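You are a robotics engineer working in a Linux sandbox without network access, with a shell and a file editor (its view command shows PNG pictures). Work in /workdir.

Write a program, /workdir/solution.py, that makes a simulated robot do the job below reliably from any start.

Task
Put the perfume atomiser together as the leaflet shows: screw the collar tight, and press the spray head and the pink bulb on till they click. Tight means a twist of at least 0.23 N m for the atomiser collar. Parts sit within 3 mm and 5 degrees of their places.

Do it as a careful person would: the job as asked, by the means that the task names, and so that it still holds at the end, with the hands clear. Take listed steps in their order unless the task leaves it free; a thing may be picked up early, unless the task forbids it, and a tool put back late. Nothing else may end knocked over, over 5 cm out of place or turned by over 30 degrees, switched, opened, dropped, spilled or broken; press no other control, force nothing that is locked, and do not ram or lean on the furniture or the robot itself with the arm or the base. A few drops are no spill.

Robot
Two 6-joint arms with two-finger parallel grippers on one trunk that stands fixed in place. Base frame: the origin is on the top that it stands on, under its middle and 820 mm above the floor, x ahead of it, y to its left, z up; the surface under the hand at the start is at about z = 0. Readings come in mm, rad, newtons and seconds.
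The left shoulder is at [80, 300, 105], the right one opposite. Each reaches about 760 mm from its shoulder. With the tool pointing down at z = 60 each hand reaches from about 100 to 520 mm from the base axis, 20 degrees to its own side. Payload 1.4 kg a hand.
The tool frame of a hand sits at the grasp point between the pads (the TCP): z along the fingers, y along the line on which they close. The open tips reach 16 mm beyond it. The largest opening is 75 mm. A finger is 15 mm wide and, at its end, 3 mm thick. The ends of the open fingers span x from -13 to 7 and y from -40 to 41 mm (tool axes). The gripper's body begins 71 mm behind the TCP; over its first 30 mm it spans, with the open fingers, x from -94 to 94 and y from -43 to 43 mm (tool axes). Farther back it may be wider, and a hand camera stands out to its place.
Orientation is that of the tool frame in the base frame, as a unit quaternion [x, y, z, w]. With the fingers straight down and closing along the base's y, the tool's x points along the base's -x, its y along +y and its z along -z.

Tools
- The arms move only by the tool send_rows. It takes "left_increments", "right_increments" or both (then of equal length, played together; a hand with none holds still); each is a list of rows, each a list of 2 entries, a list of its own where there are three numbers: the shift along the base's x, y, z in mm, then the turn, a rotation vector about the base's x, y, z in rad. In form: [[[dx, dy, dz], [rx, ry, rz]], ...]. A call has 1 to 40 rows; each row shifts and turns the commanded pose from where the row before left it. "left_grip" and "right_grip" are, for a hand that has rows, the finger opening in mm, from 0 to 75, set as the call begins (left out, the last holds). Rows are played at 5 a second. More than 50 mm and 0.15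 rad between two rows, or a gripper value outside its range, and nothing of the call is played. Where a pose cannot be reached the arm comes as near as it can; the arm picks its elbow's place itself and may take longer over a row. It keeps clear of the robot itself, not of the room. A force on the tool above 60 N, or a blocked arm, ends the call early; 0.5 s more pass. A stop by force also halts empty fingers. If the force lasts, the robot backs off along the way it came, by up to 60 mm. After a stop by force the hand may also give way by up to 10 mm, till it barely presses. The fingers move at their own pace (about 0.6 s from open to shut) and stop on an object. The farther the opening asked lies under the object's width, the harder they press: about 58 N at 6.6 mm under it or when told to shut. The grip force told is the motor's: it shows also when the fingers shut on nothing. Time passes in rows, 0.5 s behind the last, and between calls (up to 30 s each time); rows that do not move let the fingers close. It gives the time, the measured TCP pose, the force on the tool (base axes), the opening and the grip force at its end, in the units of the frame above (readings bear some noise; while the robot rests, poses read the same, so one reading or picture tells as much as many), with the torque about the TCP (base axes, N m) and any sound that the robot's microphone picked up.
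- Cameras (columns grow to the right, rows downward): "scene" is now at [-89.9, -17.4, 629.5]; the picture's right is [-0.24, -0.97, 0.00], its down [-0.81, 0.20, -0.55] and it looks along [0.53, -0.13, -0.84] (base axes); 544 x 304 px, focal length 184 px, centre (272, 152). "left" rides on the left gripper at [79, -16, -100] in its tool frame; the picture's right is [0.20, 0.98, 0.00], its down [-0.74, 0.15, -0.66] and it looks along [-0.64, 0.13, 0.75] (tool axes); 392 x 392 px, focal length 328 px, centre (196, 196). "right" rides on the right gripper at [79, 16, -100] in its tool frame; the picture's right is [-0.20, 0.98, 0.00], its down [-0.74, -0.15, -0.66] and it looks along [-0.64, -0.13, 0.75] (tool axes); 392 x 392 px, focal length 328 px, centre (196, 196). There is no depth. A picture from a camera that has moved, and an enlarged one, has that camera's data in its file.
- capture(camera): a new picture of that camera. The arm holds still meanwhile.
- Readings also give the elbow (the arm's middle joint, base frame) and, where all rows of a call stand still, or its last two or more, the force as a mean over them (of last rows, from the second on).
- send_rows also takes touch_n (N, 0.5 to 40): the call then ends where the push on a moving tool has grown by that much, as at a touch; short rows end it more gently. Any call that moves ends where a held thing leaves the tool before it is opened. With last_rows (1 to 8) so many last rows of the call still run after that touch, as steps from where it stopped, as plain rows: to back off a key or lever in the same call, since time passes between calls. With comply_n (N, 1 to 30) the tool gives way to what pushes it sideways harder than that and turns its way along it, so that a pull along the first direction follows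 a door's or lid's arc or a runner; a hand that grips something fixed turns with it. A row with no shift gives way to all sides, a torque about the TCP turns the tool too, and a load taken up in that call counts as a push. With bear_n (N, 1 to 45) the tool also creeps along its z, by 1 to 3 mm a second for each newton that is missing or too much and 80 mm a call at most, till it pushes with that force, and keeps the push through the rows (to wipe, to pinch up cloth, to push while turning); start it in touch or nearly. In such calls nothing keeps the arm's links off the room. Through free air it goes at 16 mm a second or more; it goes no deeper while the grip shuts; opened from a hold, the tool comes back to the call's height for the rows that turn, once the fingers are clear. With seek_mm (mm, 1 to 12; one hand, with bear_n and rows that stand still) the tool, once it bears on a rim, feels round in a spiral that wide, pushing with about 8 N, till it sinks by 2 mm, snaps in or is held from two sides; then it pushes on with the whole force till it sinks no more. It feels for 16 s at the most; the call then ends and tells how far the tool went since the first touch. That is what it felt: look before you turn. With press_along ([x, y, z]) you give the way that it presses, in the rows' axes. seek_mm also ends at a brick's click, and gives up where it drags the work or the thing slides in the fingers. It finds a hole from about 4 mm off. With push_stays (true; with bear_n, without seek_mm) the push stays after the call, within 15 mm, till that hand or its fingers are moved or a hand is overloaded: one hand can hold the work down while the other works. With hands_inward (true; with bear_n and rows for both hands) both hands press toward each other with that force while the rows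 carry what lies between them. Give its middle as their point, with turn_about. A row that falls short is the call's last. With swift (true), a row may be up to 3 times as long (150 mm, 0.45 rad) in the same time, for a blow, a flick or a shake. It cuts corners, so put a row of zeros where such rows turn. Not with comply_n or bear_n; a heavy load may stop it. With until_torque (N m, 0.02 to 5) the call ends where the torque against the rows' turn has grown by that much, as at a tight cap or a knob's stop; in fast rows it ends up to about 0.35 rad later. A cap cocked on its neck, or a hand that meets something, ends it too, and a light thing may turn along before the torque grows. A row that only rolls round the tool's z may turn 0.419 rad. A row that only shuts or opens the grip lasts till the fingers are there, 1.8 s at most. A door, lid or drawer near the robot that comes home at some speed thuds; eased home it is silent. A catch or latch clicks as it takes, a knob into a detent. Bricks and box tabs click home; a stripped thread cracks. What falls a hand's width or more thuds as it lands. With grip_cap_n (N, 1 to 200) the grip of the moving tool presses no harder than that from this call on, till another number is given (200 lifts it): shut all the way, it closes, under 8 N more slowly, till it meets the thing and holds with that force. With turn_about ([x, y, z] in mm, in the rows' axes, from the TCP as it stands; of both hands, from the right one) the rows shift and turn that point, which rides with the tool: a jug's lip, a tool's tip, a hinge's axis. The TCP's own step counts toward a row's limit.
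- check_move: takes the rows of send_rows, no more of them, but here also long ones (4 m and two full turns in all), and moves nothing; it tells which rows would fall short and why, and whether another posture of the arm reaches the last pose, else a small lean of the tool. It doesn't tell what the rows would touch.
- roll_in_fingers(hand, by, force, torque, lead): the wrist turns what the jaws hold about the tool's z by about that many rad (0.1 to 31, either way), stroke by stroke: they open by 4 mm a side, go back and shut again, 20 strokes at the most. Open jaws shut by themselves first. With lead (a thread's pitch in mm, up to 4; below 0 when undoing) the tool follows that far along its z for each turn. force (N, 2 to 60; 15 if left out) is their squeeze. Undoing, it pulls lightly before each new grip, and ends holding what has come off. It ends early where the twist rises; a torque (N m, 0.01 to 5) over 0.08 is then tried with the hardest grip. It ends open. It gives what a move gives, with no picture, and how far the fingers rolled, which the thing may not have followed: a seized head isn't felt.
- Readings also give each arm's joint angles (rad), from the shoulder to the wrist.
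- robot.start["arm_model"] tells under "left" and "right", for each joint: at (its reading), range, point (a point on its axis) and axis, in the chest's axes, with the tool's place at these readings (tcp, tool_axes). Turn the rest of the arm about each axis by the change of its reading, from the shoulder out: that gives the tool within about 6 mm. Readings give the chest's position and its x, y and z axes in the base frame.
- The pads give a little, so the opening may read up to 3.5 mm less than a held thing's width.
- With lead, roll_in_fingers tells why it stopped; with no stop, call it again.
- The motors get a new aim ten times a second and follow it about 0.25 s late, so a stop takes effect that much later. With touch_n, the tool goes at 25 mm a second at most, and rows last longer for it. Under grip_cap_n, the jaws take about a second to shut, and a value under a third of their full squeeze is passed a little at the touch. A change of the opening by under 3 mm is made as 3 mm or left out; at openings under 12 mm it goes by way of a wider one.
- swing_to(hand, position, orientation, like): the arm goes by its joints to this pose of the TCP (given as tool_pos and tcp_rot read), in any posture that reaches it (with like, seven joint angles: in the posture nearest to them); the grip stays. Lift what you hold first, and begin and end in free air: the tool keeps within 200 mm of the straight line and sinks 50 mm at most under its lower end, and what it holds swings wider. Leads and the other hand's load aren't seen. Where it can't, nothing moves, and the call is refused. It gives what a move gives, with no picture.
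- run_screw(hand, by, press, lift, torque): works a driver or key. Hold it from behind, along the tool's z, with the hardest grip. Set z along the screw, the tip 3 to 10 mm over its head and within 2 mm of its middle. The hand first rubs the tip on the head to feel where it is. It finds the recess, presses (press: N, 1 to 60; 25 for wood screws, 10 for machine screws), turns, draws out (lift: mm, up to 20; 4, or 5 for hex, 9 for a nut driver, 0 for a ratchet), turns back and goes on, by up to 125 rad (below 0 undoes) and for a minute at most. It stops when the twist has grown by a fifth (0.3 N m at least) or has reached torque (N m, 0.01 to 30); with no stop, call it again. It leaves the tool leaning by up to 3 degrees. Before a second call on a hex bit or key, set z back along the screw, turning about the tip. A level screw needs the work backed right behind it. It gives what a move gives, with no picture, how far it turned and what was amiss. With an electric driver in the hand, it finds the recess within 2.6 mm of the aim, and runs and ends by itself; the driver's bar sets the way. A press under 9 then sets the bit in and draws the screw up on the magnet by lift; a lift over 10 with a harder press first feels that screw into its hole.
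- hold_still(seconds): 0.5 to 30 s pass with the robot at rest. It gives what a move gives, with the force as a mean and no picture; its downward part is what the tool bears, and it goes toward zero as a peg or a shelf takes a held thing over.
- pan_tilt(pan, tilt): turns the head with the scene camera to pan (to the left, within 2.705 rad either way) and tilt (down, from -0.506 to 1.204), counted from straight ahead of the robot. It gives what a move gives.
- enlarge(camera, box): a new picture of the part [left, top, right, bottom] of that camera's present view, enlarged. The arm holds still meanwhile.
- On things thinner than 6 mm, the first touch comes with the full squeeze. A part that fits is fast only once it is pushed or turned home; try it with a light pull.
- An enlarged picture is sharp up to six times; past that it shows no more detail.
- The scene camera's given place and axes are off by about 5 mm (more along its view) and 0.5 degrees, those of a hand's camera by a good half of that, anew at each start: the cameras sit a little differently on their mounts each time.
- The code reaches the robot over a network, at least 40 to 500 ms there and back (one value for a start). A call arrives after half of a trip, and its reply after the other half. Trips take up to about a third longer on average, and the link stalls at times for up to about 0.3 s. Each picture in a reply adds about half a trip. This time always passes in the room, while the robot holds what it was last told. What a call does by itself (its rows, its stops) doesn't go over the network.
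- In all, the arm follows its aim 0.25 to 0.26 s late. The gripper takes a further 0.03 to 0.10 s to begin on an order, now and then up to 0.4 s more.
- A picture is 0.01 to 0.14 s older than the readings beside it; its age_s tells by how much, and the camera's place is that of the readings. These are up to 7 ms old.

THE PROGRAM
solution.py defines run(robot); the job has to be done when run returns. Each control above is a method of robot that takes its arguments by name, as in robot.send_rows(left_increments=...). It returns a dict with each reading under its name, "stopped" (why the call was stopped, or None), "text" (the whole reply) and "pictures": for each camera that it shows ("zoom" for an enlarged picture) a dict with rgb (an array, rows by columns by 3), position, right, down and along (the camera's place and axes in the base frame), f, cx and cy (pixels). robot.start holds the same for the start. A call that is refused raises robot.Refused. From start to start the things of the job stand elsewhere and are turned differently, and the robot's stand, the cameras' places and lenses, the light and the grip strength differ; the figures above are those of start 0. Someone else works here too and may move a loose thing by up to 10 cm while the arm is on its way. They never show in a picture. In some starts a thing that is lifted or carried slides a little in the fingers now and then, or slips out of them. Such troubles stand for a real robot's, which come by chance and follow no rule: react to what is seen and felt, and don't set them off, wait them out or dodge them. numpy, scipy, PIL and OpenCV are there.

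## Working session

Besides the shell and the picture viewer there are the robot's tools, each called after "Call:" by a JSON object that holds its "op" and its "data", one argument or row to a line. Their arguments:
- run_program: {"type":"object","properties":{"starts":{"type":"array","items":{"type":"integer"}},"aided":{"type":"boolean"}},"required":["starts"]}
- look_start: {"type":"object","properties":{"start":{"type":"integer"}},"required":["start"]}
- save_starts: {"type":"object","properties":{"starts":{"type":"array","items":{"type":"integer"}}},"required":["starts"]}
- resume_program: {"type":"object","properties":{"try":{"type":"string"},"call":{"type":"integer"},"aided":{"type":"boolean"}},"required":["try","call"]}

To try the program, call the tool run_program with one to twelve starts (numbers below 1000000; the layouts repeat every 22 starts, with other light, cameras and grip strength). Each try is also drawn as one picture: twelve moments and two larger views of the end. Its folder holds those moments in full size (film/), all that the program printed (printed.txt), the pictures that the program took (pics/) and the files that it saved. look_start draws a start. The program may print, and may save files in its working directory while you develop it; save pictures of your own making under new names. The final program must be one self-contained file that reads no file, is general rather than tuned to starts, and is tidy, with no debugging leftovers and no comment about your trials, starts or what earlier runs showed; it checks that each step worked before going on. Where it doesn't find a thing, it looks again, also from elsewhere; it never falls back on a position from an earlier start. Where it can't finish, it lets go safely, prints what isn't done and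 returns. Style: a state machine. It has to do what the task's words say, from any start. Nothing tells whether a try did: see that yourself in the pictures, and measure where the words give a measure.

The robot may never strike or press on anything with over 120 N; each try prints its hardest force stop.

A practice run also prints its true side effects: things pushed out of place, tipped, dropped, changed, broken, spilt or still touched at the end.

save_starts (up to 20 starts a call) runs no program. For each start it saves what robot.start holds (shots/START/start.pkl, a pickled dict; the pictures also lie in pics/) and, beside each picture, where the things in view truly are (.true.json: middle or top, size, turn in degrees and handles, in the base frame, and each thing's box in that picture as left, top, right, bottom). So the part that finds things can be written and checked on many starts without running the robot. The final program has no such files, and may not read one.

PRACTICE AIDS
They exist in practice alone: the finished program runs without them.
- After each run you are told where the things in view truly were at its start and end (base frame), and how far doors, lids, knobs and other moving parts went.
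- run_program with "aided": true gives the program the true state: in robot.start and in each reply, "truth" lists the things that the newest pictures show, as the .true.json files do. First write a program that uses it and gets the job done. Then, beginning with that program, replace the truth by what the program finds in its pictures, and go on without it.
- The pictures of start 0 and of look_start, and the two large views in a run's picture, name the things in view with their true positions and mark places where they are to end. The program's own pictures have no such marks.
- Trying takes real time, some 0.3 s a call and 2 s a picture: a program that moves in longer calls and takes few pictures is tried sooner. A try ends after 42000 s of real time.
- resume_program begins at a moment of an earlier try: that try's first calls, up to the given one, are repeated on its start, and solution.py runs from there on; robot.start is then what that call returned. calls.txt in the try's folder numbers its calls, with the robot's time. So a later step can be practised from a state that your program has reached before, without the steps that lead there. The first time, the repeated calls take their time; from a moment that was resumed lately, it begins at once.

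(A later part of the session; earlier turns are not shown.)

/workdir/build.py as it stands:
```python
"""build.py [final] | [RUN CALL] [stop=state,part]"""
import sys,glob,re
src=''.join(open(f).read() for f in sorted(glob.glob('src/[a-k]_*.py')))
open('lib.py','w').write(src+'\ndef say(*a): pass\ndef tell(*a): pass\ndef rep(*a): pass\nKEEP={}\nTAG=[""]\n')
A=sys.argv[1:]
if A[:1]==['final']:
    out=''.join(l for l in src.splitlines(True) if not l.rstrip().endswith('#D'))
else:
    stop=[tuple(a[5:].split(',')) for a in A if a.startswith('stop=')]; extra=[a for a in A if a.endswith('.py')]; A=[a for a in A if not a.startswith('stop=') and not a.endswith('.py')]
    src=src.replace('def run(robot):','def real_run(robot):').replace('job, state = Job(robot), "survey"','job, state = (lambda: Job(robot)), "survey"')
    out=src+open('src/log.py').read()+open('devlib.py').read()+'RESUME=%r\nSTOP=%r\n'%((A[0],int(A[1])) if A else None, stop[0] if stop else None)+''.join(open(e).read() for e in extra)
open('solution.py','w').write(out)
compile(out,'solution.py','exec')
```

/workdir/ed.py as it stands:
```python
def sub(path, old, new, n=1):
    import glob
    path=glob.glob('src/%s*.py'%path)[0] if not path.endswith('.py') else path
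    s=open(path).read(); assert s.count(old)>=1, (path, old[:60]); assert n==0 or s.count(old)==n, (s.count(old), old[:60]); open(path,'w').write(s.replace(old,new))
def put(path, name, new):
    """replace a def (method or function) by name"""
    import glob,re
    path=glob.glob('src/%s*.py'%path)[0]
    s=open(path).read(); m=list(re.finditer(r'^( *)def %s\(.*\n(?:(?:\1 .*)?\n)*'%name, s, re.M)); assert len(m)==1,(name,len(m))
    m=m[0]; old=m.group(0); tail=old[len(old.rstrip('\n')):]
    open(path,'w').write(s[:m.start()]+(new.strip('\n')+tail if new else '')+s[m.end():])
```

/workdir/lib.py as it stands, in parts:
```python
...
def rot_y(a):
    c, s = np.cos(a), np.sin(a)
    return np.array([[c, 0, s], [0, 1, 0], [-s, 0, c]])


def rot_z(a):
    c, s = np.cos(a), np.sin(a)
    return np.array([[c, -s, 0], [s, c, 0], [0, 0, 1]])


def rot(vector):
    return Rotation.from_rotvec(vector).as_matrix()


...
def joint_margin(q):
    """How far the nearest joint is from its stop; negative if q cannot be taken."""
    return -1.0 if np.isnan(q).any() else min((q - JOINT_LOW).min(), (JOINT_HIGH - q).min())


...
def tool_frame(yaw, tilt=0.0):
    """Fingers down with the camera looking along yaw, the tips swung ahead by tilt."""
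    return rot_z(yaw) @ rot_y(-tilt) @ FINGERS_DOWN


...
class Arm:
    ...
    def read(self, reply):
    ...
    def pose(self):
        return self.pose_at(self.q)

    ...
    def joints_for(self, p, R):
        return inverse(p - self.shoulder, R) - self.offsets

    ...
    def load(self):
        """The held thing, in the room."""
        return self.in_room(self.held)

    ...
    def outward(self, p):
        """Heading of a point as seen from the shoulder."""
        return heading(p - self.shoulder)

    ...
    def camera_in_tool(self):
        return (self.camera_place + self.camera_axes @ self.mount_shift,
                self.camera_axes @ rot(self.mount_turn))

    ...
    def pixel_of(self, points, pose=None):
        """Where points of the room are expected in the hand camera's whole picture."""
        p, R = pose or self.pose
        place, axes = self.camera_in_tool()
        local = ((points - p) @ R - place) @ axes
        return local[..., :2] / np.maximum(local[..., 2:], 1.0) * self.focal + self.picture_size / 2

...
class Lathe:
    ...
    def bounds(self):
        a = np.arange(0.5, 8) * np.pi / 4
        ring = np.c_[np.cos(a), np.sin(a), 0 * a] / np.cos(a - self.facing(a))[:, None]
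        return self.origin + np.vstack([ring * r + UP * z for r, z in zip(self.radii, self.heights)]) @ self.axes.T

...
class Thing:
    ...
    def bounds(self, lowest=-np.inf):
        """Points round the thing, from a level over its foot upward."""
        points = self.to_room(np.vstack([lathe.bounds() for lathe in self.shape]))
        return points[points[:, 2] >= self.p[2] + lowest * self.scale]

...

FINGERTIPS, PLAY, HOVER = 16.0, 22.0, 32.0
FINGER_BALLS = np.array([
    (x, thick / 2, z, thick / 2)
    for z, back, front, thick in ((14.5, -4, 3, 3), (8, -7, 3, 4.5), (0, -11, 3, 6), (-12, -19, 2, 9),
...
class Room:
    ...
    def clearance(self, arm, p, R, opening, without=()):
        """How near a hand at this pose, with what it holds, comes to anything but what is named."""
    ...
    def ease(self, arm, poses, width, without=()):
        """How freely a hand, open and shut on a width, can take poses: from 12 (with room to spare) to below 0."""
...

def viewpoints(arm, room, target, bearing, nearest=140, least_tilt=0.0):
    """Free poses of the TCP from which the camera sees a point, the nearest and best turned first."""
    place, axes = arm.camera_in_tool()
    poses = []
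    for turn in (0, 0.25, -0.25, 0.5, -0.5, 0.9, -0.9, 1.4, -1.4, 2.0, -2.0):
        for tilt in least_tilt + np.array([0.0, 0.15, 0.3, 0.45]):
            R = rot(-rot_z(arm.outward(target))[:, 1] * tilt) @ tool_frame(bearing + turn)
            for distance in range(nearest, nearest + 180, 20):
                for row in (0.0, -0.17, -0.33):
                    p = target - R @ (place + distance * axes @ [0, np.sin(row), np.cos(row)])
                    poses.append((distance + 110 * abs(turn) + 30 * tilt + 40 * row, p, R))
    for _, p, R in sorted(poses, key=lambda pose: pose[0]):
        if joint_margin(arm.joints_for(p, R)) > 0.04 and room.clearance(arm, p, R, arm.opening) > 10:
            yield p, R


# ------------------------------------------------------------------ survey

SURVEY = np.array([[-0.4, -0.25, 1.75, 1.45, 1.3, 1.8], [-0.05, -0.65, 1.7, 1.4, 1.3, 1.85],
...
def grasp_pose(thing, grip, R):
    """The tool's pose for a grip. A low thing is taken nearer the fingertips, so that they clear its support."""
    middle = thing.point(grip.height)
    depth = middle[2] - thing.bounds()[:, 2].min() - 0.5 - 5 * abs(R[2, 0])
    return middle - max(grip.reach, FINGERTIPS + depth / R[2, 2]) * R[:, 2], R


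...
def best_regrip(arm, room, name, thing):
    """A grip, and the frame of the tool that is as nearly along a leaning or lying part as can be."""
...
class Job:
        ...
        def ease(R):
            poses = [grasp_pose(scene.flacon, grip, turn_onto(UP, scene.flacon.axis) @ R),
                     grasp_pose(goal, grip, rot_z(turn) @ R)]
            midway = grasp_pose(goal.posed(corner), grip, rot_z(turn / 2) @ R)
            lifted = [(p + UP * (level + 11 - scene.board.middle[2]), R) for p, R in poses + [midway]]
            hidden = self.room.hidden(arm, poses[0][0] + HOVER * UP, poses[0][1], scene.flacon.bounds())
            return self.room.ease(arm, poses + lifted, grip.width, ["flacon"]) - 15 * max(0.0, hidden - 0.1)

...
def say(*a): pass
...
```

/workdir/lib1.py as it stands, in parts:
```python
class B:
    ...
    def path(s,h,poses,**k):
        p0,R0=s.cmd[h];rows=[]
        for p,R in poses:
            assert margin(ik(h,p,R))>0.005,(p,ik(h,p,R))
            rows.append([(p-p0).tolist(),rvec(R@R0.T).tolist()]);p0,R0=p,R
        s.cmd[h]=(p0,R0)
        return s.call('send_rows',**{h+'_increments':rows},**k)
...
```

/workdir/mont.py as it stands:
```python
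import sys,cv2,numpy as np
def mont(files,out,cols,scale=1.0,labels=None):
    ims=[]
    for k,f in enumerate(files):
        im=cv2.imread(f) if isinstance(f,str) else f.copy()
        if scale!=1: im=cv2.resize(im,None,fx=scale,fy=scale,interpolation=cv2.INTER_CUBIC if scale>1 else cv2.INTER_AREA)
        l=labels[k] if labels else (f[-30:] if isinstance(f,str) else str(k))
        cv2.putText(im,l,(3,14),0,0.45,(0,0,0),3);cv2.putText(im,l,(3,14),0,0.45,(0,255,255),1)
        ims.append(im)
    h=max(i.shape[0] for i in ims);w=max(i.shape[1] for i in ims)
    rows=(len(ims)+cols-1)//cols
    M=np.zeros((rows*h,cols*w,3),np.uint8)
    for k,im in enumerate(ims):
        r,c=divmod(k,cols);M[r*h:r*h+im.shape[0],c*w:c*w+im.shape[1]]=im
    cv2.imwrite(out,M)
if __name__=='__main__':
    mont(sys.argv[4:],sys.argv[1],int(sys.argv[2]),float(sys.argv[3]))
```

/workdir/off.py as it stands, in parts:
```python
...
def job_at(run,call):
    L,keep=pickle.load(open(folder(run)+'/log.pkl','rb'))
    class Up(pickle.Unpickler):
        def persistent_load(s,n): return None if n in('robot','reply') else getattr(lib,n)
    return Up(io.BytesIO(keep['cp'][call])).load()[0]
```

```bash
cd /workdir && cat > pm.py <<'EOF'
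"""pm.py COLS SCALE RUN a-b[,c] : montage of a run's pics/"""
import sys,glob,os,cv2
from mont import mont
ims=[];labs=[]
for f in sorted(glob.glob('runs/%s/pics/*.png'%sys.argv[3])):
    n=int(os.path.basename(f)[:3])
    if any(int(t.split('-')[0])<=n<=int(t.split('-')[-1]) for t in sys.argv[4].split(',')):
        ims.append(cv2.resize(cv2.rotate(cv2.imread(f),cv2.ROTATE_180),(392,392),interpolation=cv2.INTER_AREA)); labs.append(os.path.basename(f)[:-4])
if os.path.exists('v/a.png'): os.remove('v/a.png')
mont(ims,'v/a.png',int(sys.argv[1]),float(sys.argv[2]),labs); print(len(ims))
EOF
ls runs/051_start315/pics/*.png | xargs -n1 basename | sed 's/.png//; s/_right/r/; s/_zoom/z/' | tr '\n' ' '; python3 pm.py 7 0.5 051_start315 25-215
```

```text
000_left 000r 000_scene 003r 005r 008r 010r 013r 015r 018r 021r 023r 026r 029z 032z 034z 038z 041z 044z 047z 049z 052z 054z 058z 071z 073z 075z 077z 086z 094z 098z 108z 112z 113z 122z 125z 133z 137z 147z 149z 150z 154r 157r 159r 161r 164r 166r 169z 171z 173z 175z 178z 180z 182r 185r 187r 189r 191r 194r 196z 199z 201z 203z 206z 208z 210r 212r 215r 217r 219r 221r 224z 226z 228z 230z 232z 235z 239r 241r 243r 246r 248r 250r 253z 255z 257z 259z 261z 263z 266r 268r 270r 272r 274r 277r 279z 281z 283z 285z 288z 290z 292r 294r 296r 298r 301r 303r 305z 307z 310z 312z 314z 319r 321r 323r 326r 328r 330r 332z 334z 336z 339z 341z 343z 345r 347r 349r 351r 353r 356r 358z 360z 362z 364z 366z 369z 371r 373r 375r 377r 379r 381r 384z 386z 388z 390z 392z 394z 398r 400r 402r 405r 407r 409r 411z 413z 415z 417z 420z 422z 424r 426r 428r 430r 432r 434r 437z 439z 441z 443z 445z 447z 449r 451r 453r 455r 458r 460r 462z 464z 466z 468z 470z 472z 476r 479r 481r 483r 485r 487r 489z 491z 493z 496z 498z 500z 502r 504r 506r 508r 510r 512r 515z 517z 519z 521z 523z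 525z 527r 529r 531r 533r 535r 537r 540z 542z 544z 546z 548z 550z 56
```

View /workdir/v/a.png

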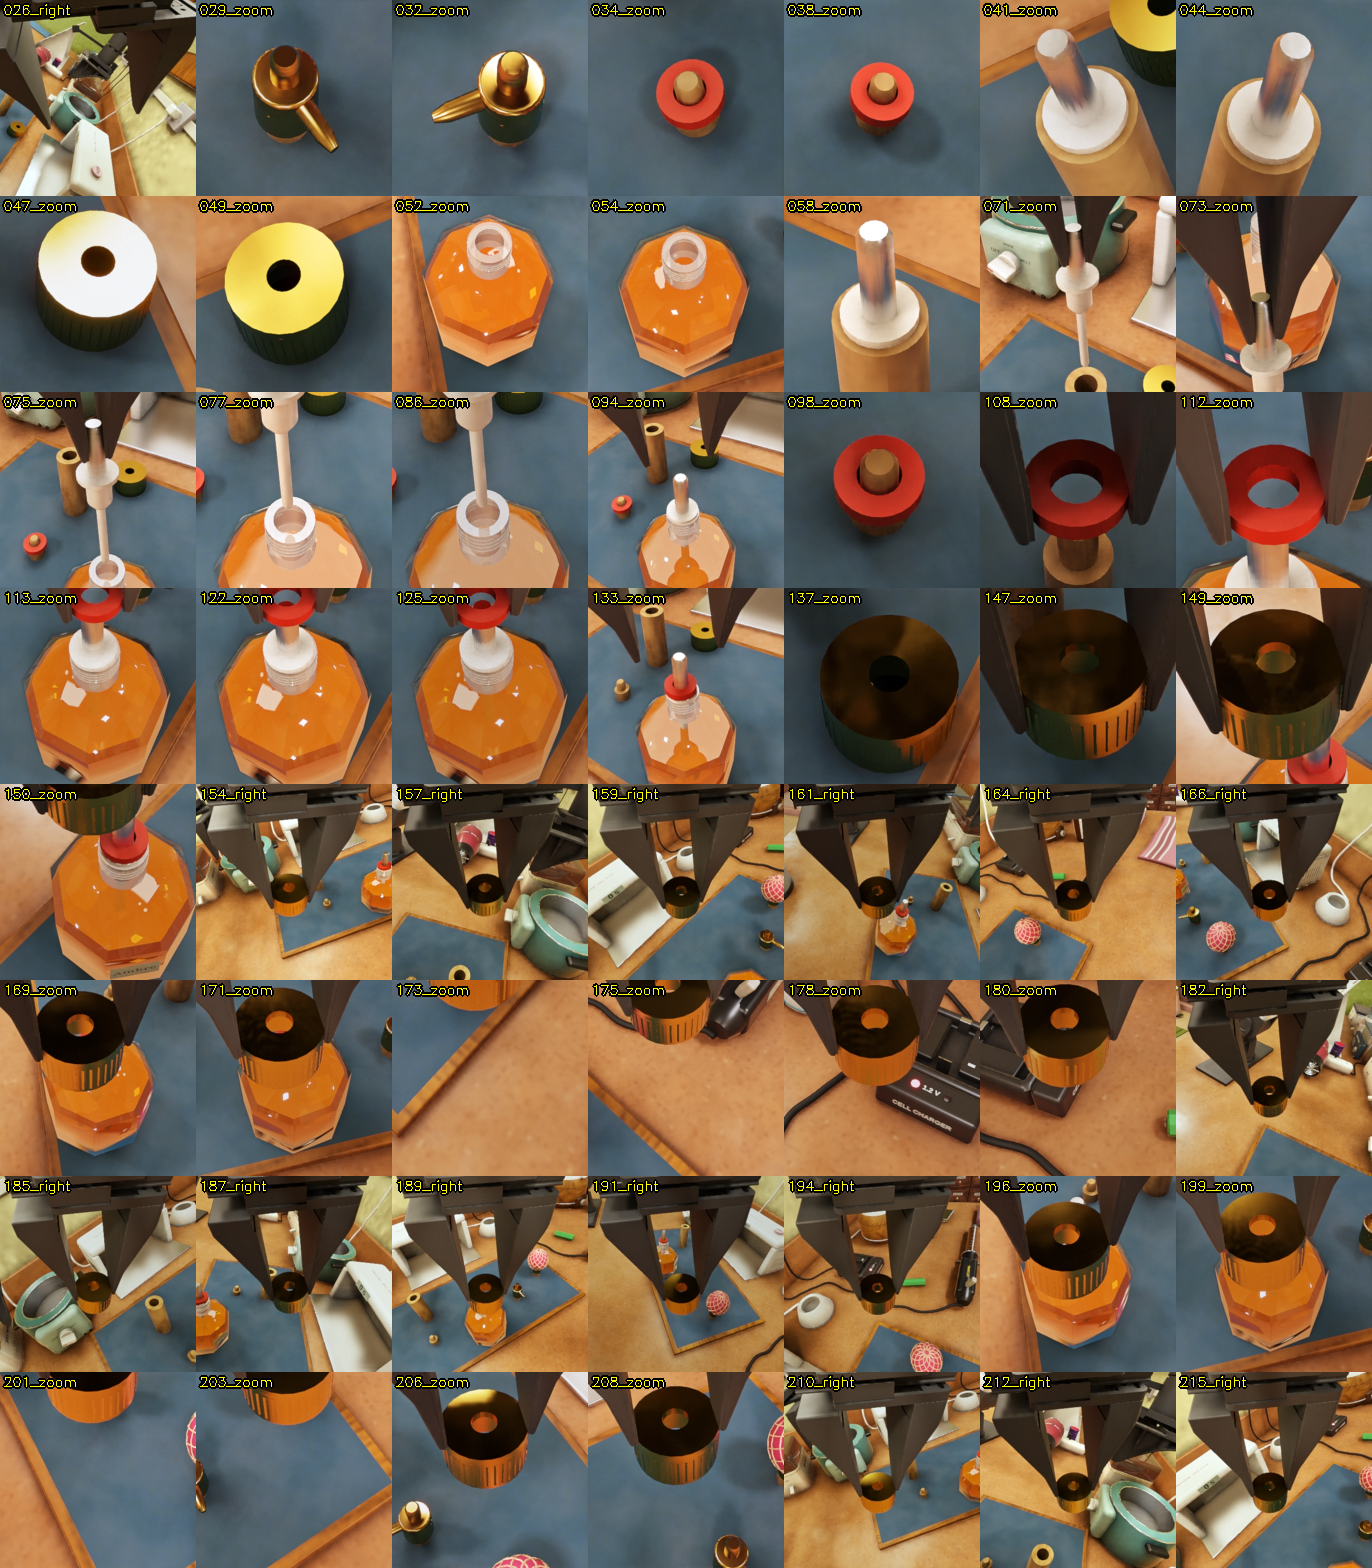

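```bash
cd /workdir && python3 build.py stop=screw,collar && python3 pm.py 7 0.5 051_start313 45-60,135-230
```

```text
20
```

View /workdir/v/a.png

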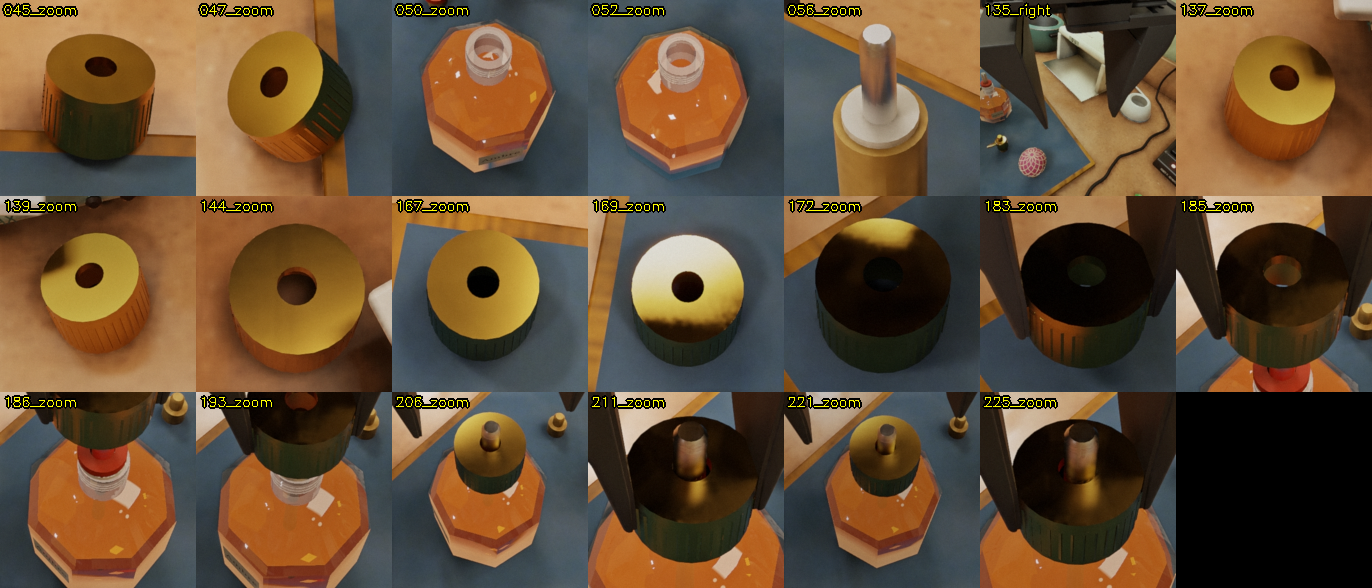

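Call:
{"op": "run_program", "data": {
  "starts": [315,313],
  "aided": true
}}

```text
start 315: the program ran to its end; ended at 371 s after 170 calls; force stops 0; side effects: none; picture: runs/052_start315/film.png
truly, at the start (base frame, mm): cut glass flacon middle [270.0, -40.0, 40.0], turned 62.0 degrees; atomiser bulb middle [349.0, -179.0, 38.0], turned -80.0 degrees; curling wand switch middle [338.0, -329.0, 36.0], turned to -0.0 degrees (shut 0.0, open 50.0); wax heat dial middle [395.0, 210.0, 32.0], turned to 0.0 degrees (shut 0.0, open 140.0); roller heater switch middle [395.0, 363.0, 20.0], turned to -0.0 degrees (shut 0.0, open 50.0); rechargeable cell middle [442.0, -311.0, 0.0], turned -60.0 degrees; wax warmer middle [482.0, 226.0, 30.0], turned -80.0 degrees; curling wand middle [360.0, -426.0, 10.0], turned -80.0 degrees; roller heater lid middle [450.0, 449.0, 94.0], turned to -0.0 degrees (shut 0.0, open 95.0); sprung minus contact middle [566.0, -298.0, 16.0], slid to -0.0 (shut 0.0, open 4.0); roller heater middle [451.0, 449.0, 27.0], turned -80.0 degrees; wax warmer cord middle [595.0, 318.0, 75.0]; battery charger middle [578.0, -295.0, 6.0], turned -80.0 degrees; curling wand cord middle [583.0, -200.0, 41.0]; lavender oil bottle middle [489.0, -489.0, 59.0], turned -80.0 degrees; hair dryer middle [262.0, 430.0, 28.0], turned -80.0 degrees
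truly, at the end (base frame, mm): cut glass flacon middle [264.0, -58.0, 40.0], turned 53.0 degrees; dip tube middle [264.0, -58.0, 63.0], turned -89.0 degrees; sealing ring middle [263.0, -58.0, 83.0], turned -113.0 degrees; atomiser collar middle [264.0, -58.0, 83.0], turned -47.0 degrees; atomiser bulb middle [349.0, -180.0, 38.0], turned -80.0 degrees; wax heat dial middle [395.0, 210.0, 32.0], turned to 0.0 degrees (shut 0.0, open 140.0); roller heater switch middle [395.0, 363.0, 20.0], turned to -0.0 degrees (shut 0.0, open 50.0); wax warmer middle [482.0, 226.0, 30.0], turned -80.0 degrees; atomiser parts board middle [328.0, -31.0, 28.0], turned -80.0 degrees; roller heater lid middle [450.0, 449.0, 94.0], turned to -0.0 degrees (shut 0.0, open 95.0); roller heater middle [451.0, 449.0, 27.0], turned -80.0 degrees; wax warmer cord middle [595.0, 318.0, 75.0]; hair dryer middle [262.0, 430.0, 28.0], turned -80.0 degrees; wax warmer plug middle [611.0, 310.0, 252.0], turned -80.0 degrees; roller heater cord middle [553.0, 543.0, 74.0]; nail lamp middle [528.0, 21.0, 45.0], turned -80.0 degrees
truly, parts that move: curling wand switch turns from 0 (shut) to 50 (open) degrees: -0 at the start, -0 to -0 on the way, -0 at the end; wax heat dial turns from 0 (shut) to 140 (open) degrees: 0 at the start, 0 to 0 on the way, 0 at the end; roller heater switch turns from 0 (shut) to 50 (open) degrees: -0 at the start, -0 to -0 on the way, -0 at the end; roller heater lid turns from 0 (shut) to 95 (open) degrees: -0 at the start, -0 to -0 on the way, -0 at the end; sprung minus contact slides from 0 (shut) to 4 (open) mm: -0 at the start, -0 to -0 on the way, -0 at the end; hair dryer switch turns from 0 (shut) to 50 (open) degrees: -0 at the start, -0 to -0 on the way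, -0 at the end; lavender oil bottle pump slides from 0 (shut) to 14 (open) mm: -0 at the start, -0 to -0 on the way, -0 at the end; nail lamp button slides from 0 (shut) to 3 (open) mm: -0 at the start, -0 to -0 on the way, -0 at the end

start 313: the program ran to its end; ended at 310 s after 148 calls; force stops 0; side effects: none; picture: runs/052_start313/film.png
truly, at the start (base frame, mm): cut glass flacon middle [285.0, -150.0, 35.0], turned -9.0 degrees; dip tube middle [335.0, -83.0, 42.0], turned -97.0 degrees; atomiser collar middle [352.0, 22.0, 5.0], turned -142.0 degrees; atomiser bulb middle [279.0, -298.0, 34.0], turned -97.0 degrees; hair dryer switch middle [397.0, 359.0, 38.0], turned to -0.0 degrees (shut 0.0, open 50.0); hair dryer middle [378.0, 327.0, 27.0], turned -95.0 degrees; hot roller middle [409.0, 415.0, 21.0], turned 85.0 degrees; curling wand cord middle [526.0, -364.0, 40.0]; roller heater lid middle [565.0, 297.0, 92.0], turned to -0.0 degrees (shut 0.0, open 95.0); toothbrush charger middle [540.0, -318.0, 8.0], turned -95.0 degrees; rechargeable cell middle [360.0, -435.0, -1.0], turned -75.0 degrees; roller heater middle [565.0, 297.0, 26.0], turned -95.0 degrees; atomiser parts board middle [302.0, -160.0, 24.0], turned -97.0 degrees; sprung minus contact middle [483.0, -454.0, 15.0], slid to -0.0 (shut 0.0, open 4.0); curling wand switch middle [255.0, -425.0, 35.0], turned to -0.0 degrees (shut 0.0, open 50.0); battery charger middle [496.0, -455.0, 5.0], turned -95.0 degrees
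truly, at the end (base frame, mm): cut glass flacon middle [278.0, -152.0, 35.0], turned -30.0 degrees; dip tube middle [278.0, -152.0, 57.0], turned -118.0 degrees; sealing ring middle [278.0, -152.0, 76.0], turned 159.0 degrees; atomiser collar middle [278.0, -152.0, 76.0], turned 162.0 degrees; atomiser bulb middle [279.0, -298.0, 34.0], turned -97.0 degrees; hair dryer switch middle [397.0, 359.0, 38.0], turned to -0.0 degrees (shut 0.0, open 50.0); hair dryer middle [378.0, 327.0, 27.0], turned -95.0 degrees; atomiser parts board middle [302.0, -160.0, 24.0], turned -97.0 degrees; hot roller middle [409.0, 415.0, 21.0], turned 85.0 degrees; roller heater lid middle [565.0, 297.0, 92.0], turned to -0.0 degrees (shut 0.0, open 95.0); roller heater middle [565.0, 297.0, 26.0], turned -95.0 degrees; wax heat dial middle [449.0, 81.0, 31.0], turned to 0.0 degrees (shut 0.0, open 140.0); wax warmer middle [537.0, 73.0, 28.0], turned -95.0 degrees; hair dryer cord middle [625.0, 439.0, 46.0]; curling wand switch middle [255.0, -425.0, 35.0], turned to -0.0 degrees (shut 0.0, open 50.0); nail lamp middle [529.0, -137.0, 43.0], turned -95.0 degrees
truly, parts that move: hair dryer switch turns from 0 (shut) to 50 (open) degrees: -0 at the start, -0 to -0 on the way, -0 at the end; roller heater lid turns from 0 (shut) to 95 (open) degrees: -0 at the start, -0 to -0 on the way, -0 at the end; sprung minus contact slides from 0 (shut) to 4 (open) mm: -0 at the start, -0 to -0 on the way, -0 at the end; curling wand switch turns from 0 (shut) to 50 (open) degrees: -0 at the start, -0 to -0 on the way, -0 at the end; wax heat dial turns from 0 (shut) to 140 (open) degrees: 0 at the start, 0 to 0 on the way, 0 at the end; ultrasonic cleaner lid turns from 0 (shut) to 100 (open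) degrees: -0 at the start, -0 to -0 on the way, -0 at the end; roller heater switch turns from 0 (shut) to 50 (open) degrees: -0 at the start, -0 to -0 on the way, -0 at the end; nail lamp button slides from 0 (shut) to 3 (open) mm: -0 at the start, -0 to -0 on the way, -0 at the end
```

```bash
cd /workdir && W=190 ./sy 052_start315 | sed -n '/STATE take .*collar/,$p' | head -50; cat mv.py; sed -n 120,140p runs/051_start315/calls.txt | tr '\n' ';'
```

```text
[104] STATE take ['collar'] call 104 t 218 real 265 cpu 30
[104] grasp collar ease -1.65 z [-0. -0. -1.] x [ 0.74 -0.67 0. ]
[104] STATE stand_up ['collar'] call 104 t 218 real 265 cpu 30
[104] regrip collar z [ 0.09 -0.04 -0.99] x [ 0.9 -0.43 0.1 ]
[107] see collar [394.95 46.4 -0.82] [ 7.21 3.22 -0. ] yaw -22.9 0.06
[107] TROUBLE stand_up ['collar'] Missing('the collar is not where it was expected') 
[108] STATE search ['collar'] call 108 t 230 real 277 cpu 32
[121] board again [0.41 0.4 0. ] -0 0.61
[121] candidate [296.97 34.1 7.61] [0. 0. 1.] 0.63
[121] candidate [ 339.99 -311.16 -0.52] [0. 0. 1.] 0.24
[121] candidate [280.6 -26.47 7.61] [0. 0. 1.] 0.21
[125] inspect collar [297.55 34.74 -3.16] [ 0.58 0.64 -1.07] [ 0. -0. 1.] 0.95 0.70
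[125] collar [300, 28] y165 t0 z[0, 19];
[125] STATE make_room ['collar'] call 125 t 285 real 334 cpu 36
[125] carry [267. -33.92 -1.58] to [267. -47.92 -2.1 ] turn 0 ease 12.00
[128] see flacon [267.52 -33.57 -1.63] [0.52 0.35 0.05] yaw 17.1 0.77
[132] gripped tcp [268.24 -34.04 79.65] off [ 0.21 -0.26 -0.89] F [-0.5 -1.3 2.1] T [0.13 0.07 0.02] open 18.20
[140] see flacon [268.19 -48.65 -2.19] [ 2.38 -0.29 -0.1 ] yaw 17.1 0.59
[140] flacon [269, -55] y62 t0 z[0, 79];
[140] STATE take ['collar'] call 140 t 311 real 374 cpu 41
[140] grasp collar ease 4.71 z [-0. 0. -1.] x [ 0.96 -0.28 -0. ]
[143] see collar [296.04 35.78 -2.81] [-1.51 1.04 0.35] yaw 5.7 0.99
[147] gripped tcp [296.78 37.27 17.4 ] off [0.71 1.51 0.03] F [ 1.2 -0.7 1.4] T [0.01 0.03 0.01] open 31.40
[149] held collar [-0.25 -0.21 19.55] [ 0.03 -1.97 -0.64] axis [-1.55 -1.09] [-1.75 -0.51] 0.88
[149] STATE enter ['collar'] call 149 t 329 real 395 cpu 41
[149] entry ease 12.00
[151] held collar [-0.43 -0.74 20.15] [-0.15 -2.51 -0.05] axis [-1.46 -1.07] [-1.66 -0.49] 0.90
[152] see flacon [266.58 -48.3 -3.35] [-1.61 0.35 -1.26] yaw 17.1 0.63
[159] see flacon [266.09 -48.41 -2.11] [-0.49 -0.11 -0.02] yaw 17.1 0.83
[160] dipped tcp [267.59 -48.91 101.65] off [0.66 0.54 1.25] F [ 0.1 -0.7 1.6] T [-0.02 0.07 0.02] open 31.40
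[160] ENTRY collar 5.60 depth 5.60
[160] collar [270, -56] y154 t1 z[84, 104]; tube [270, -55] y-81 t0 z[20, 106];
[161] down tcp [266.77 -49.85 96.83] off [ 0.3 -0.35 2.6 ] F [2. 2.9 2.7] T [-0.01 0.14 0.04] open 31.40
[161] STATE seat ['collar'] call 161 t 346 real 429 cpu 41
[163] STROKE 3.53 push 10 tcp [262.72 -50.91 89.87] off [-3.85 -3.76 -4.36] F [1.2 1.7 8.1] T [ 0.13 -0.04 0.07] open 31.40
[166] STATE check ['collar'] call 166 t 359 real 464 cpu 42
[170] LABEL 1.71
[170] flacon [264, -58] y53 t0 z[0, 79];
[170] see flacon [260.93 -50.93 -2.14] [-1.07 0.25 -0.05] yaw -36.8 0.88
[170] seat collar 4.42 0.97
[170] collar [264, -58] y-47 t0 z[73, 92]; flacon [264, -58] y53 t0 z[0, 79];
[170] STATE screw ['collar'] call 170 t 371 real 476 cpu 42
from off import *
import sys,re
N={'cut glass flacon':'f','atomiser collar':'c','dip tube':'t','sealing ring':'r','spray head':'h','atomiser bulb':'b'}
for run in sorted(glob.glob('runs/%s*'%sys.argv[1])):
    L,keep=pickle.load(open(run+'/log.pkl','rb')); T={}; ev=[]; at={}
    first=[int(re.match(r'\[(\d+)',l).group(1)) for l in open(run+'/say.txt') if 'gripped' in l][:1]
    for i,e in enumerate(L[:130]):
        for t in e[2].get('truth',None) or []:
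            n=t['name']; o=T.get(n)
            if o and N.get(n,'x') in 'fc' and norm(np.subtract(o['centre'],t['centre'])[:2])>12: ev.append('%d-%d(t%.0f-%.0f) %s %s;'%(at[n],i,L[at[n]][2].get('t',-1),e[2].get('t',-1),N[n],np.subtract(t['centre'],o['centre'])))
            T[n]=t; at[n]=i
    print(run[-7:],first,*ev[:2])
120 252.7 s send_rows;121 252.8 s enlarge;122 253.0 s enlarge;123 254.1 s send_rows;124 255.1 s send_rows;125 261.8 s send_rows;126 261.9 s capture;127 267.5 s send_rows;128 267.6 s capture;129 274.3 s send_rows;130 274.5 s capture;131 281.2 s send_rows;132 281.4 s capture;133 289.7 s send_rows;134 289.9 s capture;135 296.6 s send_rows;136 296.8 s capture;137 312.0 s send_rows;138 312.2 s enlarge;139 316.8 s send_rows;140 316.9 s enlarge;
```

```bash
cd /workdir && cat runs/051_start315/pics/137_zoom.json; echo; sed -n 112,140p runs/051_start315/calls.txt | head -0; awk 'NR>=105 && NR<=124' runs/051_start315/calls.txt | tr '\n' ';'; cat > t.py <<'EOF'
import json,cv2,numpy as np
from mont import mont
ims=[];labs=[]
for n in ['047_zoom','049_zoom','133_zoom','137_zoom','147_zoom','157_right']:
    j=json.load(open('runs/051_start315/pics/%s.json'%n)); im=cv2.imread('runs/051_start315/pics/%s.png'%n)
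    print(n,j)
    ims.append(cv2.resize(cv2.rotate(np.uint8(255*(im/255.)**0.6),cv2.ROTATE_180),(392,392))); labs.append(n)
mont(ims,'v/a.png',3,1.0,labs)
EOF
python3 t.py | cut -c1-300
```

```text
{"position": [443.3, -15.0, 164.8], "right": [-0.7519, -0.6588, -0.0225], "down": [-0.515, 0.5658, 0.644], "along": [-0.4115, 0.4958, -0.7648], "f": 1398.2, "cx": 166.2, "cy": 524.1, "age_s": 0.095}
105 222.9 s send_rows;106 227.7 s send_rows;107 227.9 s enlarge;108 229.5 s send_rows;109 235.2 s send_rows;110 235.3 s enlarge;111 236.8 s send_rows;112 238.6 s send_rows;113 240.5 s send_rows;114 242.3 s send_rows;115 244.1 s send_rows;116 246.0 s send_rows;117 247.5 s send_rows;118 249.3 s send_rows;119 249.5 s enlarge;120 252.7 s send_rows;121 252.8 s enlarge;122 253.0 s enlarge;123 254.1 s send_rows;124 255.1 s send_rows;047_zoom {'position': [358.9, -72.3, 218.8], 'right': [-0.9864, 0.1112, -0.1209], 'down': [-0.0149, 0.6727, 0.7398], 'along': [0.1635, 0.7316, -0.6618], 'f': 1649.2, 'cx': 175.9, 'cy': 773.9, 'age_s': 0.095}
049_zoom {'position': [280.8, 27.2, 219.6], 'right': [0.1101, 0.9859, 0.1263], 'down': [0.6559, -0.1675, 0.7361], 'along': [0.7468, 0.0018, -0.6651], 'f': 1649.2, 'cx': 211.1, 'cy': 779.0, 'age_s': 0.099}
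133_zoom {'position': [196.3, -116.7, 201.2], 'right': [-0.7085, 0.7056, 0.0127], 'down': [0.3763, 0.3626, 0.8527], 'along': [0.5971, 0.6089, -0.5223], 'f': 569.2, 'cx': 197.7, 'cy': 340.0, 'age_s': 0.114}
137_zoom {'position': [443.3, -15.0, 164.8], 'right': [-0.7519, -0.6588, -0.0225], 'down': [-0.515, 0.5658, 0.644], 'along': [-0.4115, 0.4958, -0.7648], 'f': 1398.2, 'cx': 166.2, 'cy': 524.1, 'age_s': 0.095}
147_zoom {'position': [445.9, -14.2, 150.9], 'right': [-0.7546, -0.6559, -0.0221], 'down': [-0.5165, 0.5727, 0.6366], 'along': [-0.4048, 0.4918, -0.7709], 'f': 1148.6, 'cx': 157.5, 'cy': 290.5, 'age_s': 0.088}
157_right {'position': [363.1, 0.5, 253.2], 'right': [-0.8999, -0.3361, -0.2779], 'down': [-0.4231, 0.5175, 0.7438], 'along': [-0.1062, 0.7869, -0.6079], 'f': 328.2, 'cx': 196.0, 'cy': 196.0, 'age_s': 0.099}
```

View /workdir/v/a.png

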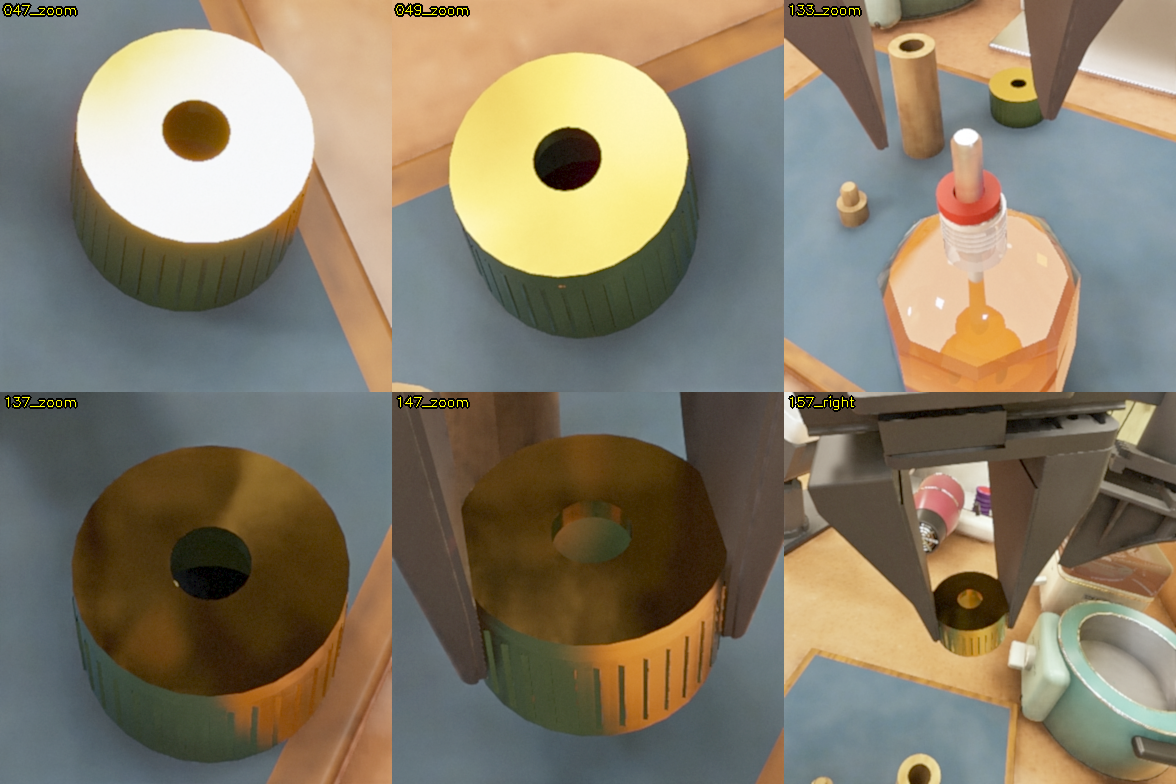

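```bash
cd /workdir && cat plan.py; grep -n "ease" src/k_*.py | grep -v "#D" | grep -E "[<>] *-?[0-9]|need" | cut -c1-170
```

```text
# planning check over all layouts (truth based), optional random displacement
from off import *
import json,sys,time
from multiprocessing import Pool
def truths(s):
    import re
    for d in sorted(glob.glob('runs/0[345]*'),reverse=True):
        if int(d.split('start')[1].split('_')[0])%22!=s: continue
        try: t=open(d+'/say.txt').read()
        except Exception: continue
        m=[re.search(k+r' +\[([^\]]*)\](.*)',t) for k in('cal2','inspect collar','inspect flacon')]
        if all(m):
            v=[np.array(x.group(1).split(),float) for x in m]; w=m[0].group(2).split()
            return Board(v[0],np.radians(float(w[0])),float(w[1])),{'collar':v[1],'flacon':v[2]}
    return None,None
def case(a):
    s,seed=a; rng=np.random.default_rng(seed*100+s)
    job=job_at('046_start243',40); sc=job.scene; board,T=truths(s)
    if not board: return '%d none'%s,False
    off=np.r_[rng.normal(0,6),rng.normal(0,6),0]*(seed>0); board.middle+=off
    sc.room.board=board; sc.note_board(board)
    for n in STANDS: sc.place(n,sc.on_stand(n))
    for n,t,r in(('collar','atomiser collar',16),('flacon','cut glass flacon',26)): sc.room.posts.pop(n)
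    for n,t,r in(('collar','atomiser collar',16),('flacon','cut glass flacon',26)):
        p=T[n]+off
        if seed and rng.random()<.6:
            for _ in range(50):
                q=p+rot_z(rng.random()*7)[:,0]*rng.uniform(30,100)
                if sc.room.gaps(np.array([[*q[:2],board.middle[2]]]))[0]>r+8 and beyond_edge(board,q)[0]<max(0,beyond_edge(board,p)[0]): p=q;break
        sc.place(n,Thing(SHAPES[n],board.scale,*at_rest(board,p,r)))
    out='%2d/%d '%(s,seed); t0=time.process_time(); bad=False
    try:
        for n in SEATS:
            g=best_work_pose(sc,job.left)
            if norm(g.p-sc.flacon.p)>1: out+='mv%.0f%s '%(norm(g.p-sc.flacon.p),'T'*int(beyond_edge(board,g.p)[0]>0))
            sc.place('flacon',sc.flacon.posed(g.p,g.R))
            e=best_grasp(sc.arm,sc.room,n,sc.things[n],[sc.flacon])[0]; out+='%s %.1f '%(n[0],e); bad|=e<0
            if e<0: out+='(r%.0f out%.0f) '%(sc.arm.radius(sc.things[n].p),beyond_edge(board,sc.things[n].p)[0])
            sc.forget(n); sc.note_seat(n,SEATS[n])
    except Trouble as e: out+=str(e); bad=True
    return out+' cpu %.0f'%(time.process_time()-t0),bad
if __name__=='__main__':
    seeds=eval(sys.argv[1])
    with Pool(2) as P:
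        R=P.map(case,[(s,k) for k in seeds for s in range(22)])
    for o,bad in R:
        if bad or len(sys.argv)>2: print(o)
    print(sum(b for o,b in R),len(R))
src/k_1plan.py:60:                    and room.ease(arm, [(p, R), (p + 12 * UP, R)], grip.width, [name, name + " stand"]) > need):
src/k_1plan.py:81:                if scene.room.ease(arm, poses, GRIPS[name].width, ["tube stand"] * (name == "tube")) > 4:
src/k_1plan.py:148:    if room.ease(right, strokes, GRIPS["collar"].width, ["flacon", "hands"]) < need:
src/k_1plan.py:151:    if ease < need:
src/k_1plan.py:156:        if best > 0 and ease < min(need, best - 1):
src/k_2job.py:247:            if ease < -1.5:
src/k_2job.py:274:            if ease < -3:
```

```bash
cd /workdir && python3 - <<'EOF'
s=open('plan.py').read()
s=s.replace("""            if e<0: out+=""","""            if e<-1.5:
                try:
                    grip,R=best_regrip(sc.arm,sc.room,n,sc.things[n]); p=grasp_pose(sc.things[n],grip,R)[0]
                    out+='regrip t%.2f e%.1f '%(np.arccos(-R[2,2]),sc.room.ease(sc.arm,[(p,R)],grip.width,[n]))
                except Trouble: out+='NOREGRIP '
            if e<0: out+=""")
open('plan.py','w').write(s)
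EOF
python3 build.py; (time python3 plan.py "[0,1,2]") 2>&1 | tail -22
```

```text
 5/0 mv14 t 12.0 r 12.0 c -46.7 regrip t0.02 e12.0 (r435 out5) h 9.5 b 12.0  cpu 4
 7/0 t 12.0 r 12.0 c -0.1 (r475 out-23) h 12.0 b 12.0  cpu 2
11/0 t 12.0 r 12.0 c -4.4 regrip t0.10 e3.3 (r416 out-18) h 12.0 b 12.0  cpu 3
16/0 t 12.0 r 12.0 c -6.8 regrip t0.50 e5.1 (r268 out-14) h 11.7 b 12.0  cpu 3
 7/1 t 12.0 r 2.9 c -0.5 (r492 out-17) h 12.0 b 12.0  cpu 2
13/1 t 12.0 r 11.6 c -6.0 regrip t0.50 e9.6 (r363 out-20) h 12.0 b 12.0  cpu 2
16/1 t 12.0 r 12.0 c -6.8 regrip t0.50 e5.1 (r264 out-14) h 11.9 b 12.0  cpu 3
 5/2 t 12.0 r 12.0 c -124.2 regrip t0.02 e12.0 (r442 out5) h 9.5 b 12.0  cpu 4
 7/2 mv31 t 12.0 r 12.0 c -2.8 regrip t0.10 e1.8 (r470 out-23) h 6.7 b 12.0  cpu 7
12/2 mv240 t 12.0 r -0.4 (r290 out-65) c 12.0 h 6.1 b 12.0  cpu 10
17/2 mv14 t 12.0 r 7.2 c 12.0 h -1.6 regrip t0.40 e1.3 (r150 out-64) b 12.0  cpu 11
11 66

real	2m32.756s
user	4m28.015s
sys	0m0.429s
```

```bash
cd /workdir && cat > e9.py <<'EOF'
from ed import *
put('g_','ease','''
    def ease(self, arm, poses, width, without):
        """How freely a hand, open and shut on a width, can take poses.

        That is 12 with room to spare, below 0 with a joint close to its stop, and BLOCKED or less if it cannot.
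        """
        ease = min(12.0, *[120 * (joint_margin(arm.joints_for(*pose)) - 0.035) for pose in poses])
        for opening in (min(75.0, width + PLAY), width - 3):
            if ease > BLOCKED:
                gap = min(self.clearance(arm, *pose, opening, without) for pose in poses)
                ease = min(ease, gap if gap > 1.5 else BLOCKED + gap - 1.5)
        return ease
''')
sub('g_',"FINGERTIPS, PLAY, HOVER = 16.0, 22.0, 32.0\n","FINGERTIPS, PLAY, HOVER = 16.0, 22.0, 32.0\nBLOCKED = -4.0\n")
put('g_','viewpoints','''
def viewpoints(arm, room, target, bearing, nearest=140, least_tilt=0.0):
    """Free poses of the TCP from which the camera sees a point past the load, the nearest and best turned first."""
    place, axes = arm.camera_in_tool()
    sights = [(row, axes @ rot_y(column) @ [0, np.sin(row), np.cos(row)])
              for row in (0.0, -0.17, -0.33) for column in ((-0.27, 0.27) if arm.held else (0.0,))]
    poses = []
    for turn in (0, 0.25, -0.25, 0.5, -0.5, 0.9, -0.9, 1.4, -1.4, 2.0, -2.0):
        for tilt in least_tilt + np.array([0.0, 0.15, 0.3, 0.45]):
            R = rot(-rot_z(arm.outward(target))[:, 1] * tilt) @ tool_frame(bearing + turn)
            for distance in range(nearest, nearest + 180, 20):
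                for row, sight in sights:
                    p = target - R @ (place + distance * sight)
                    poses.append((distance + 110 * abs(turn) + 30 * tilt + 40 * row, p, R))
    for _, p, R in sorted(poses, key=lambda pose: pose[0]):
        if joint_margin(arm.joints_for(p, R)) > 0.04 and room.clearance(arm, p, R, arm.opening) > 10:
            yield p, R
''')
EOF
python3 e9.py; cat off.py | head -60; python3 - <<'EOF'
import sys; sys.path.insert(0,'/workdir')
from off import *
import re
for l in open('runs/047_start265/say.txt'):
    if 'STATE enter' in l:
        c=int(l.split('call')[1].split()[0]); job=job_at('047_start265',c); a=job.right
        px=a.pixel_of(a.load.bounds()); print(l.split()[3],c,np.arctan((px.min(0)-196)/a.focal),np.arctan((px.max(0)-196)/a.focal), np.arctan((a.pixel_of(a.pose[0]+a.pose[1]@[4,a.opening/2+3,16])-196)/a.focal))
EOF
```

```text
import pickle,numpy as np,lib,glob
from lib import *
np.set_printoptions(precision=2, suppress=True, linewidth=170)
class Fake:
    def __init__(s,start): s.start=start
def folder(run):
    return sorted(glob.glob('runs/%s*'%run))[-1] if not glob.glob('runs/%s'%run) else 'runs/%s'%run
def load(run):
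    run=folder(run); L,keep=pickle.load(open(run+'/log.pkl','rb'))
    start=L[0][2]
    if 'right' not in start['pictures'] or 'left' not in start['pictures']:
        for r in sorted(glob.glob('runs/*_start'+run.split('start')[1])):
            try: start=pickle.load(open(r+'/log.pkl','rb'))[0][0][2]; start['pictures']['left']; start['pictures']['right']; break
            except Exception: continue
    arms={n:Arm(Fake(start),n) for n in SHOULDERS}; shots=[]; truth={}
    for t in start.get('truth',[]) or []: truth[t['name']]=t
    for i,e in enumerate(L):
        r=e[2]
        if 'right_tool_pos' in r:
            for a in arms.values(): a.read(r)
        if e[0] in('capture','enlarge') and e[1].get('camera') in arms:
            info=keep.get('shots',{}).get(i); arm=arms[e[1]['camera']]
            if info:
                arm.side=info['side']; arm.read(arm.reply); arm.offsets,arm.mount_shift,arm.mount_turn=info['cal']; arm.shoulder=info.get('shoulder',arm.shoulder)
            s=Shot(arm,r['pictures'][arm.name if e[0]=='capture' else 'zoom']); s.call=i; s.tag=info['tag'] if info else ''; s.arm=arm; s.kind=e[0]; s.truth={t['name']:t for t in r.get('truth',[]) or []}; shots.append(s)
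        for t in r.get('truth',[]) or []: truth[t['name']]=t
    return arms['right'],shots,truth,L,keep
import io
def job_at(run,call):
    L,keep=pickle.load(open(folder(run)+'/log.pkl','rb'))
    class Up(pickle.Unpickler):
        def persistent_load(s,n): return None if n in('robot','reply') else getattr(lib,n)
    return Up(io.BytesIO(keep['cp'][call])).load()[0]
['tube'] 65 [-0.07 -0.38] [0.05 0.02] [ 0.04 -0.13]
['ring'] 88 [-0.07 -0.14] [ 0.06 -0.02] [ 0.07 -0.13]
['collar'] 114 [-0.12 -0.2 ] [0.12 0.05] [ 0.12 -0.14]
['head'] 296 [-0.07 -0.16] [0.06 0.06] [ 0.07 -0.13]
['bulb'] 326 [-0.14 -0.24] [0.13 0.12] [ 0.14 -0.14]
```

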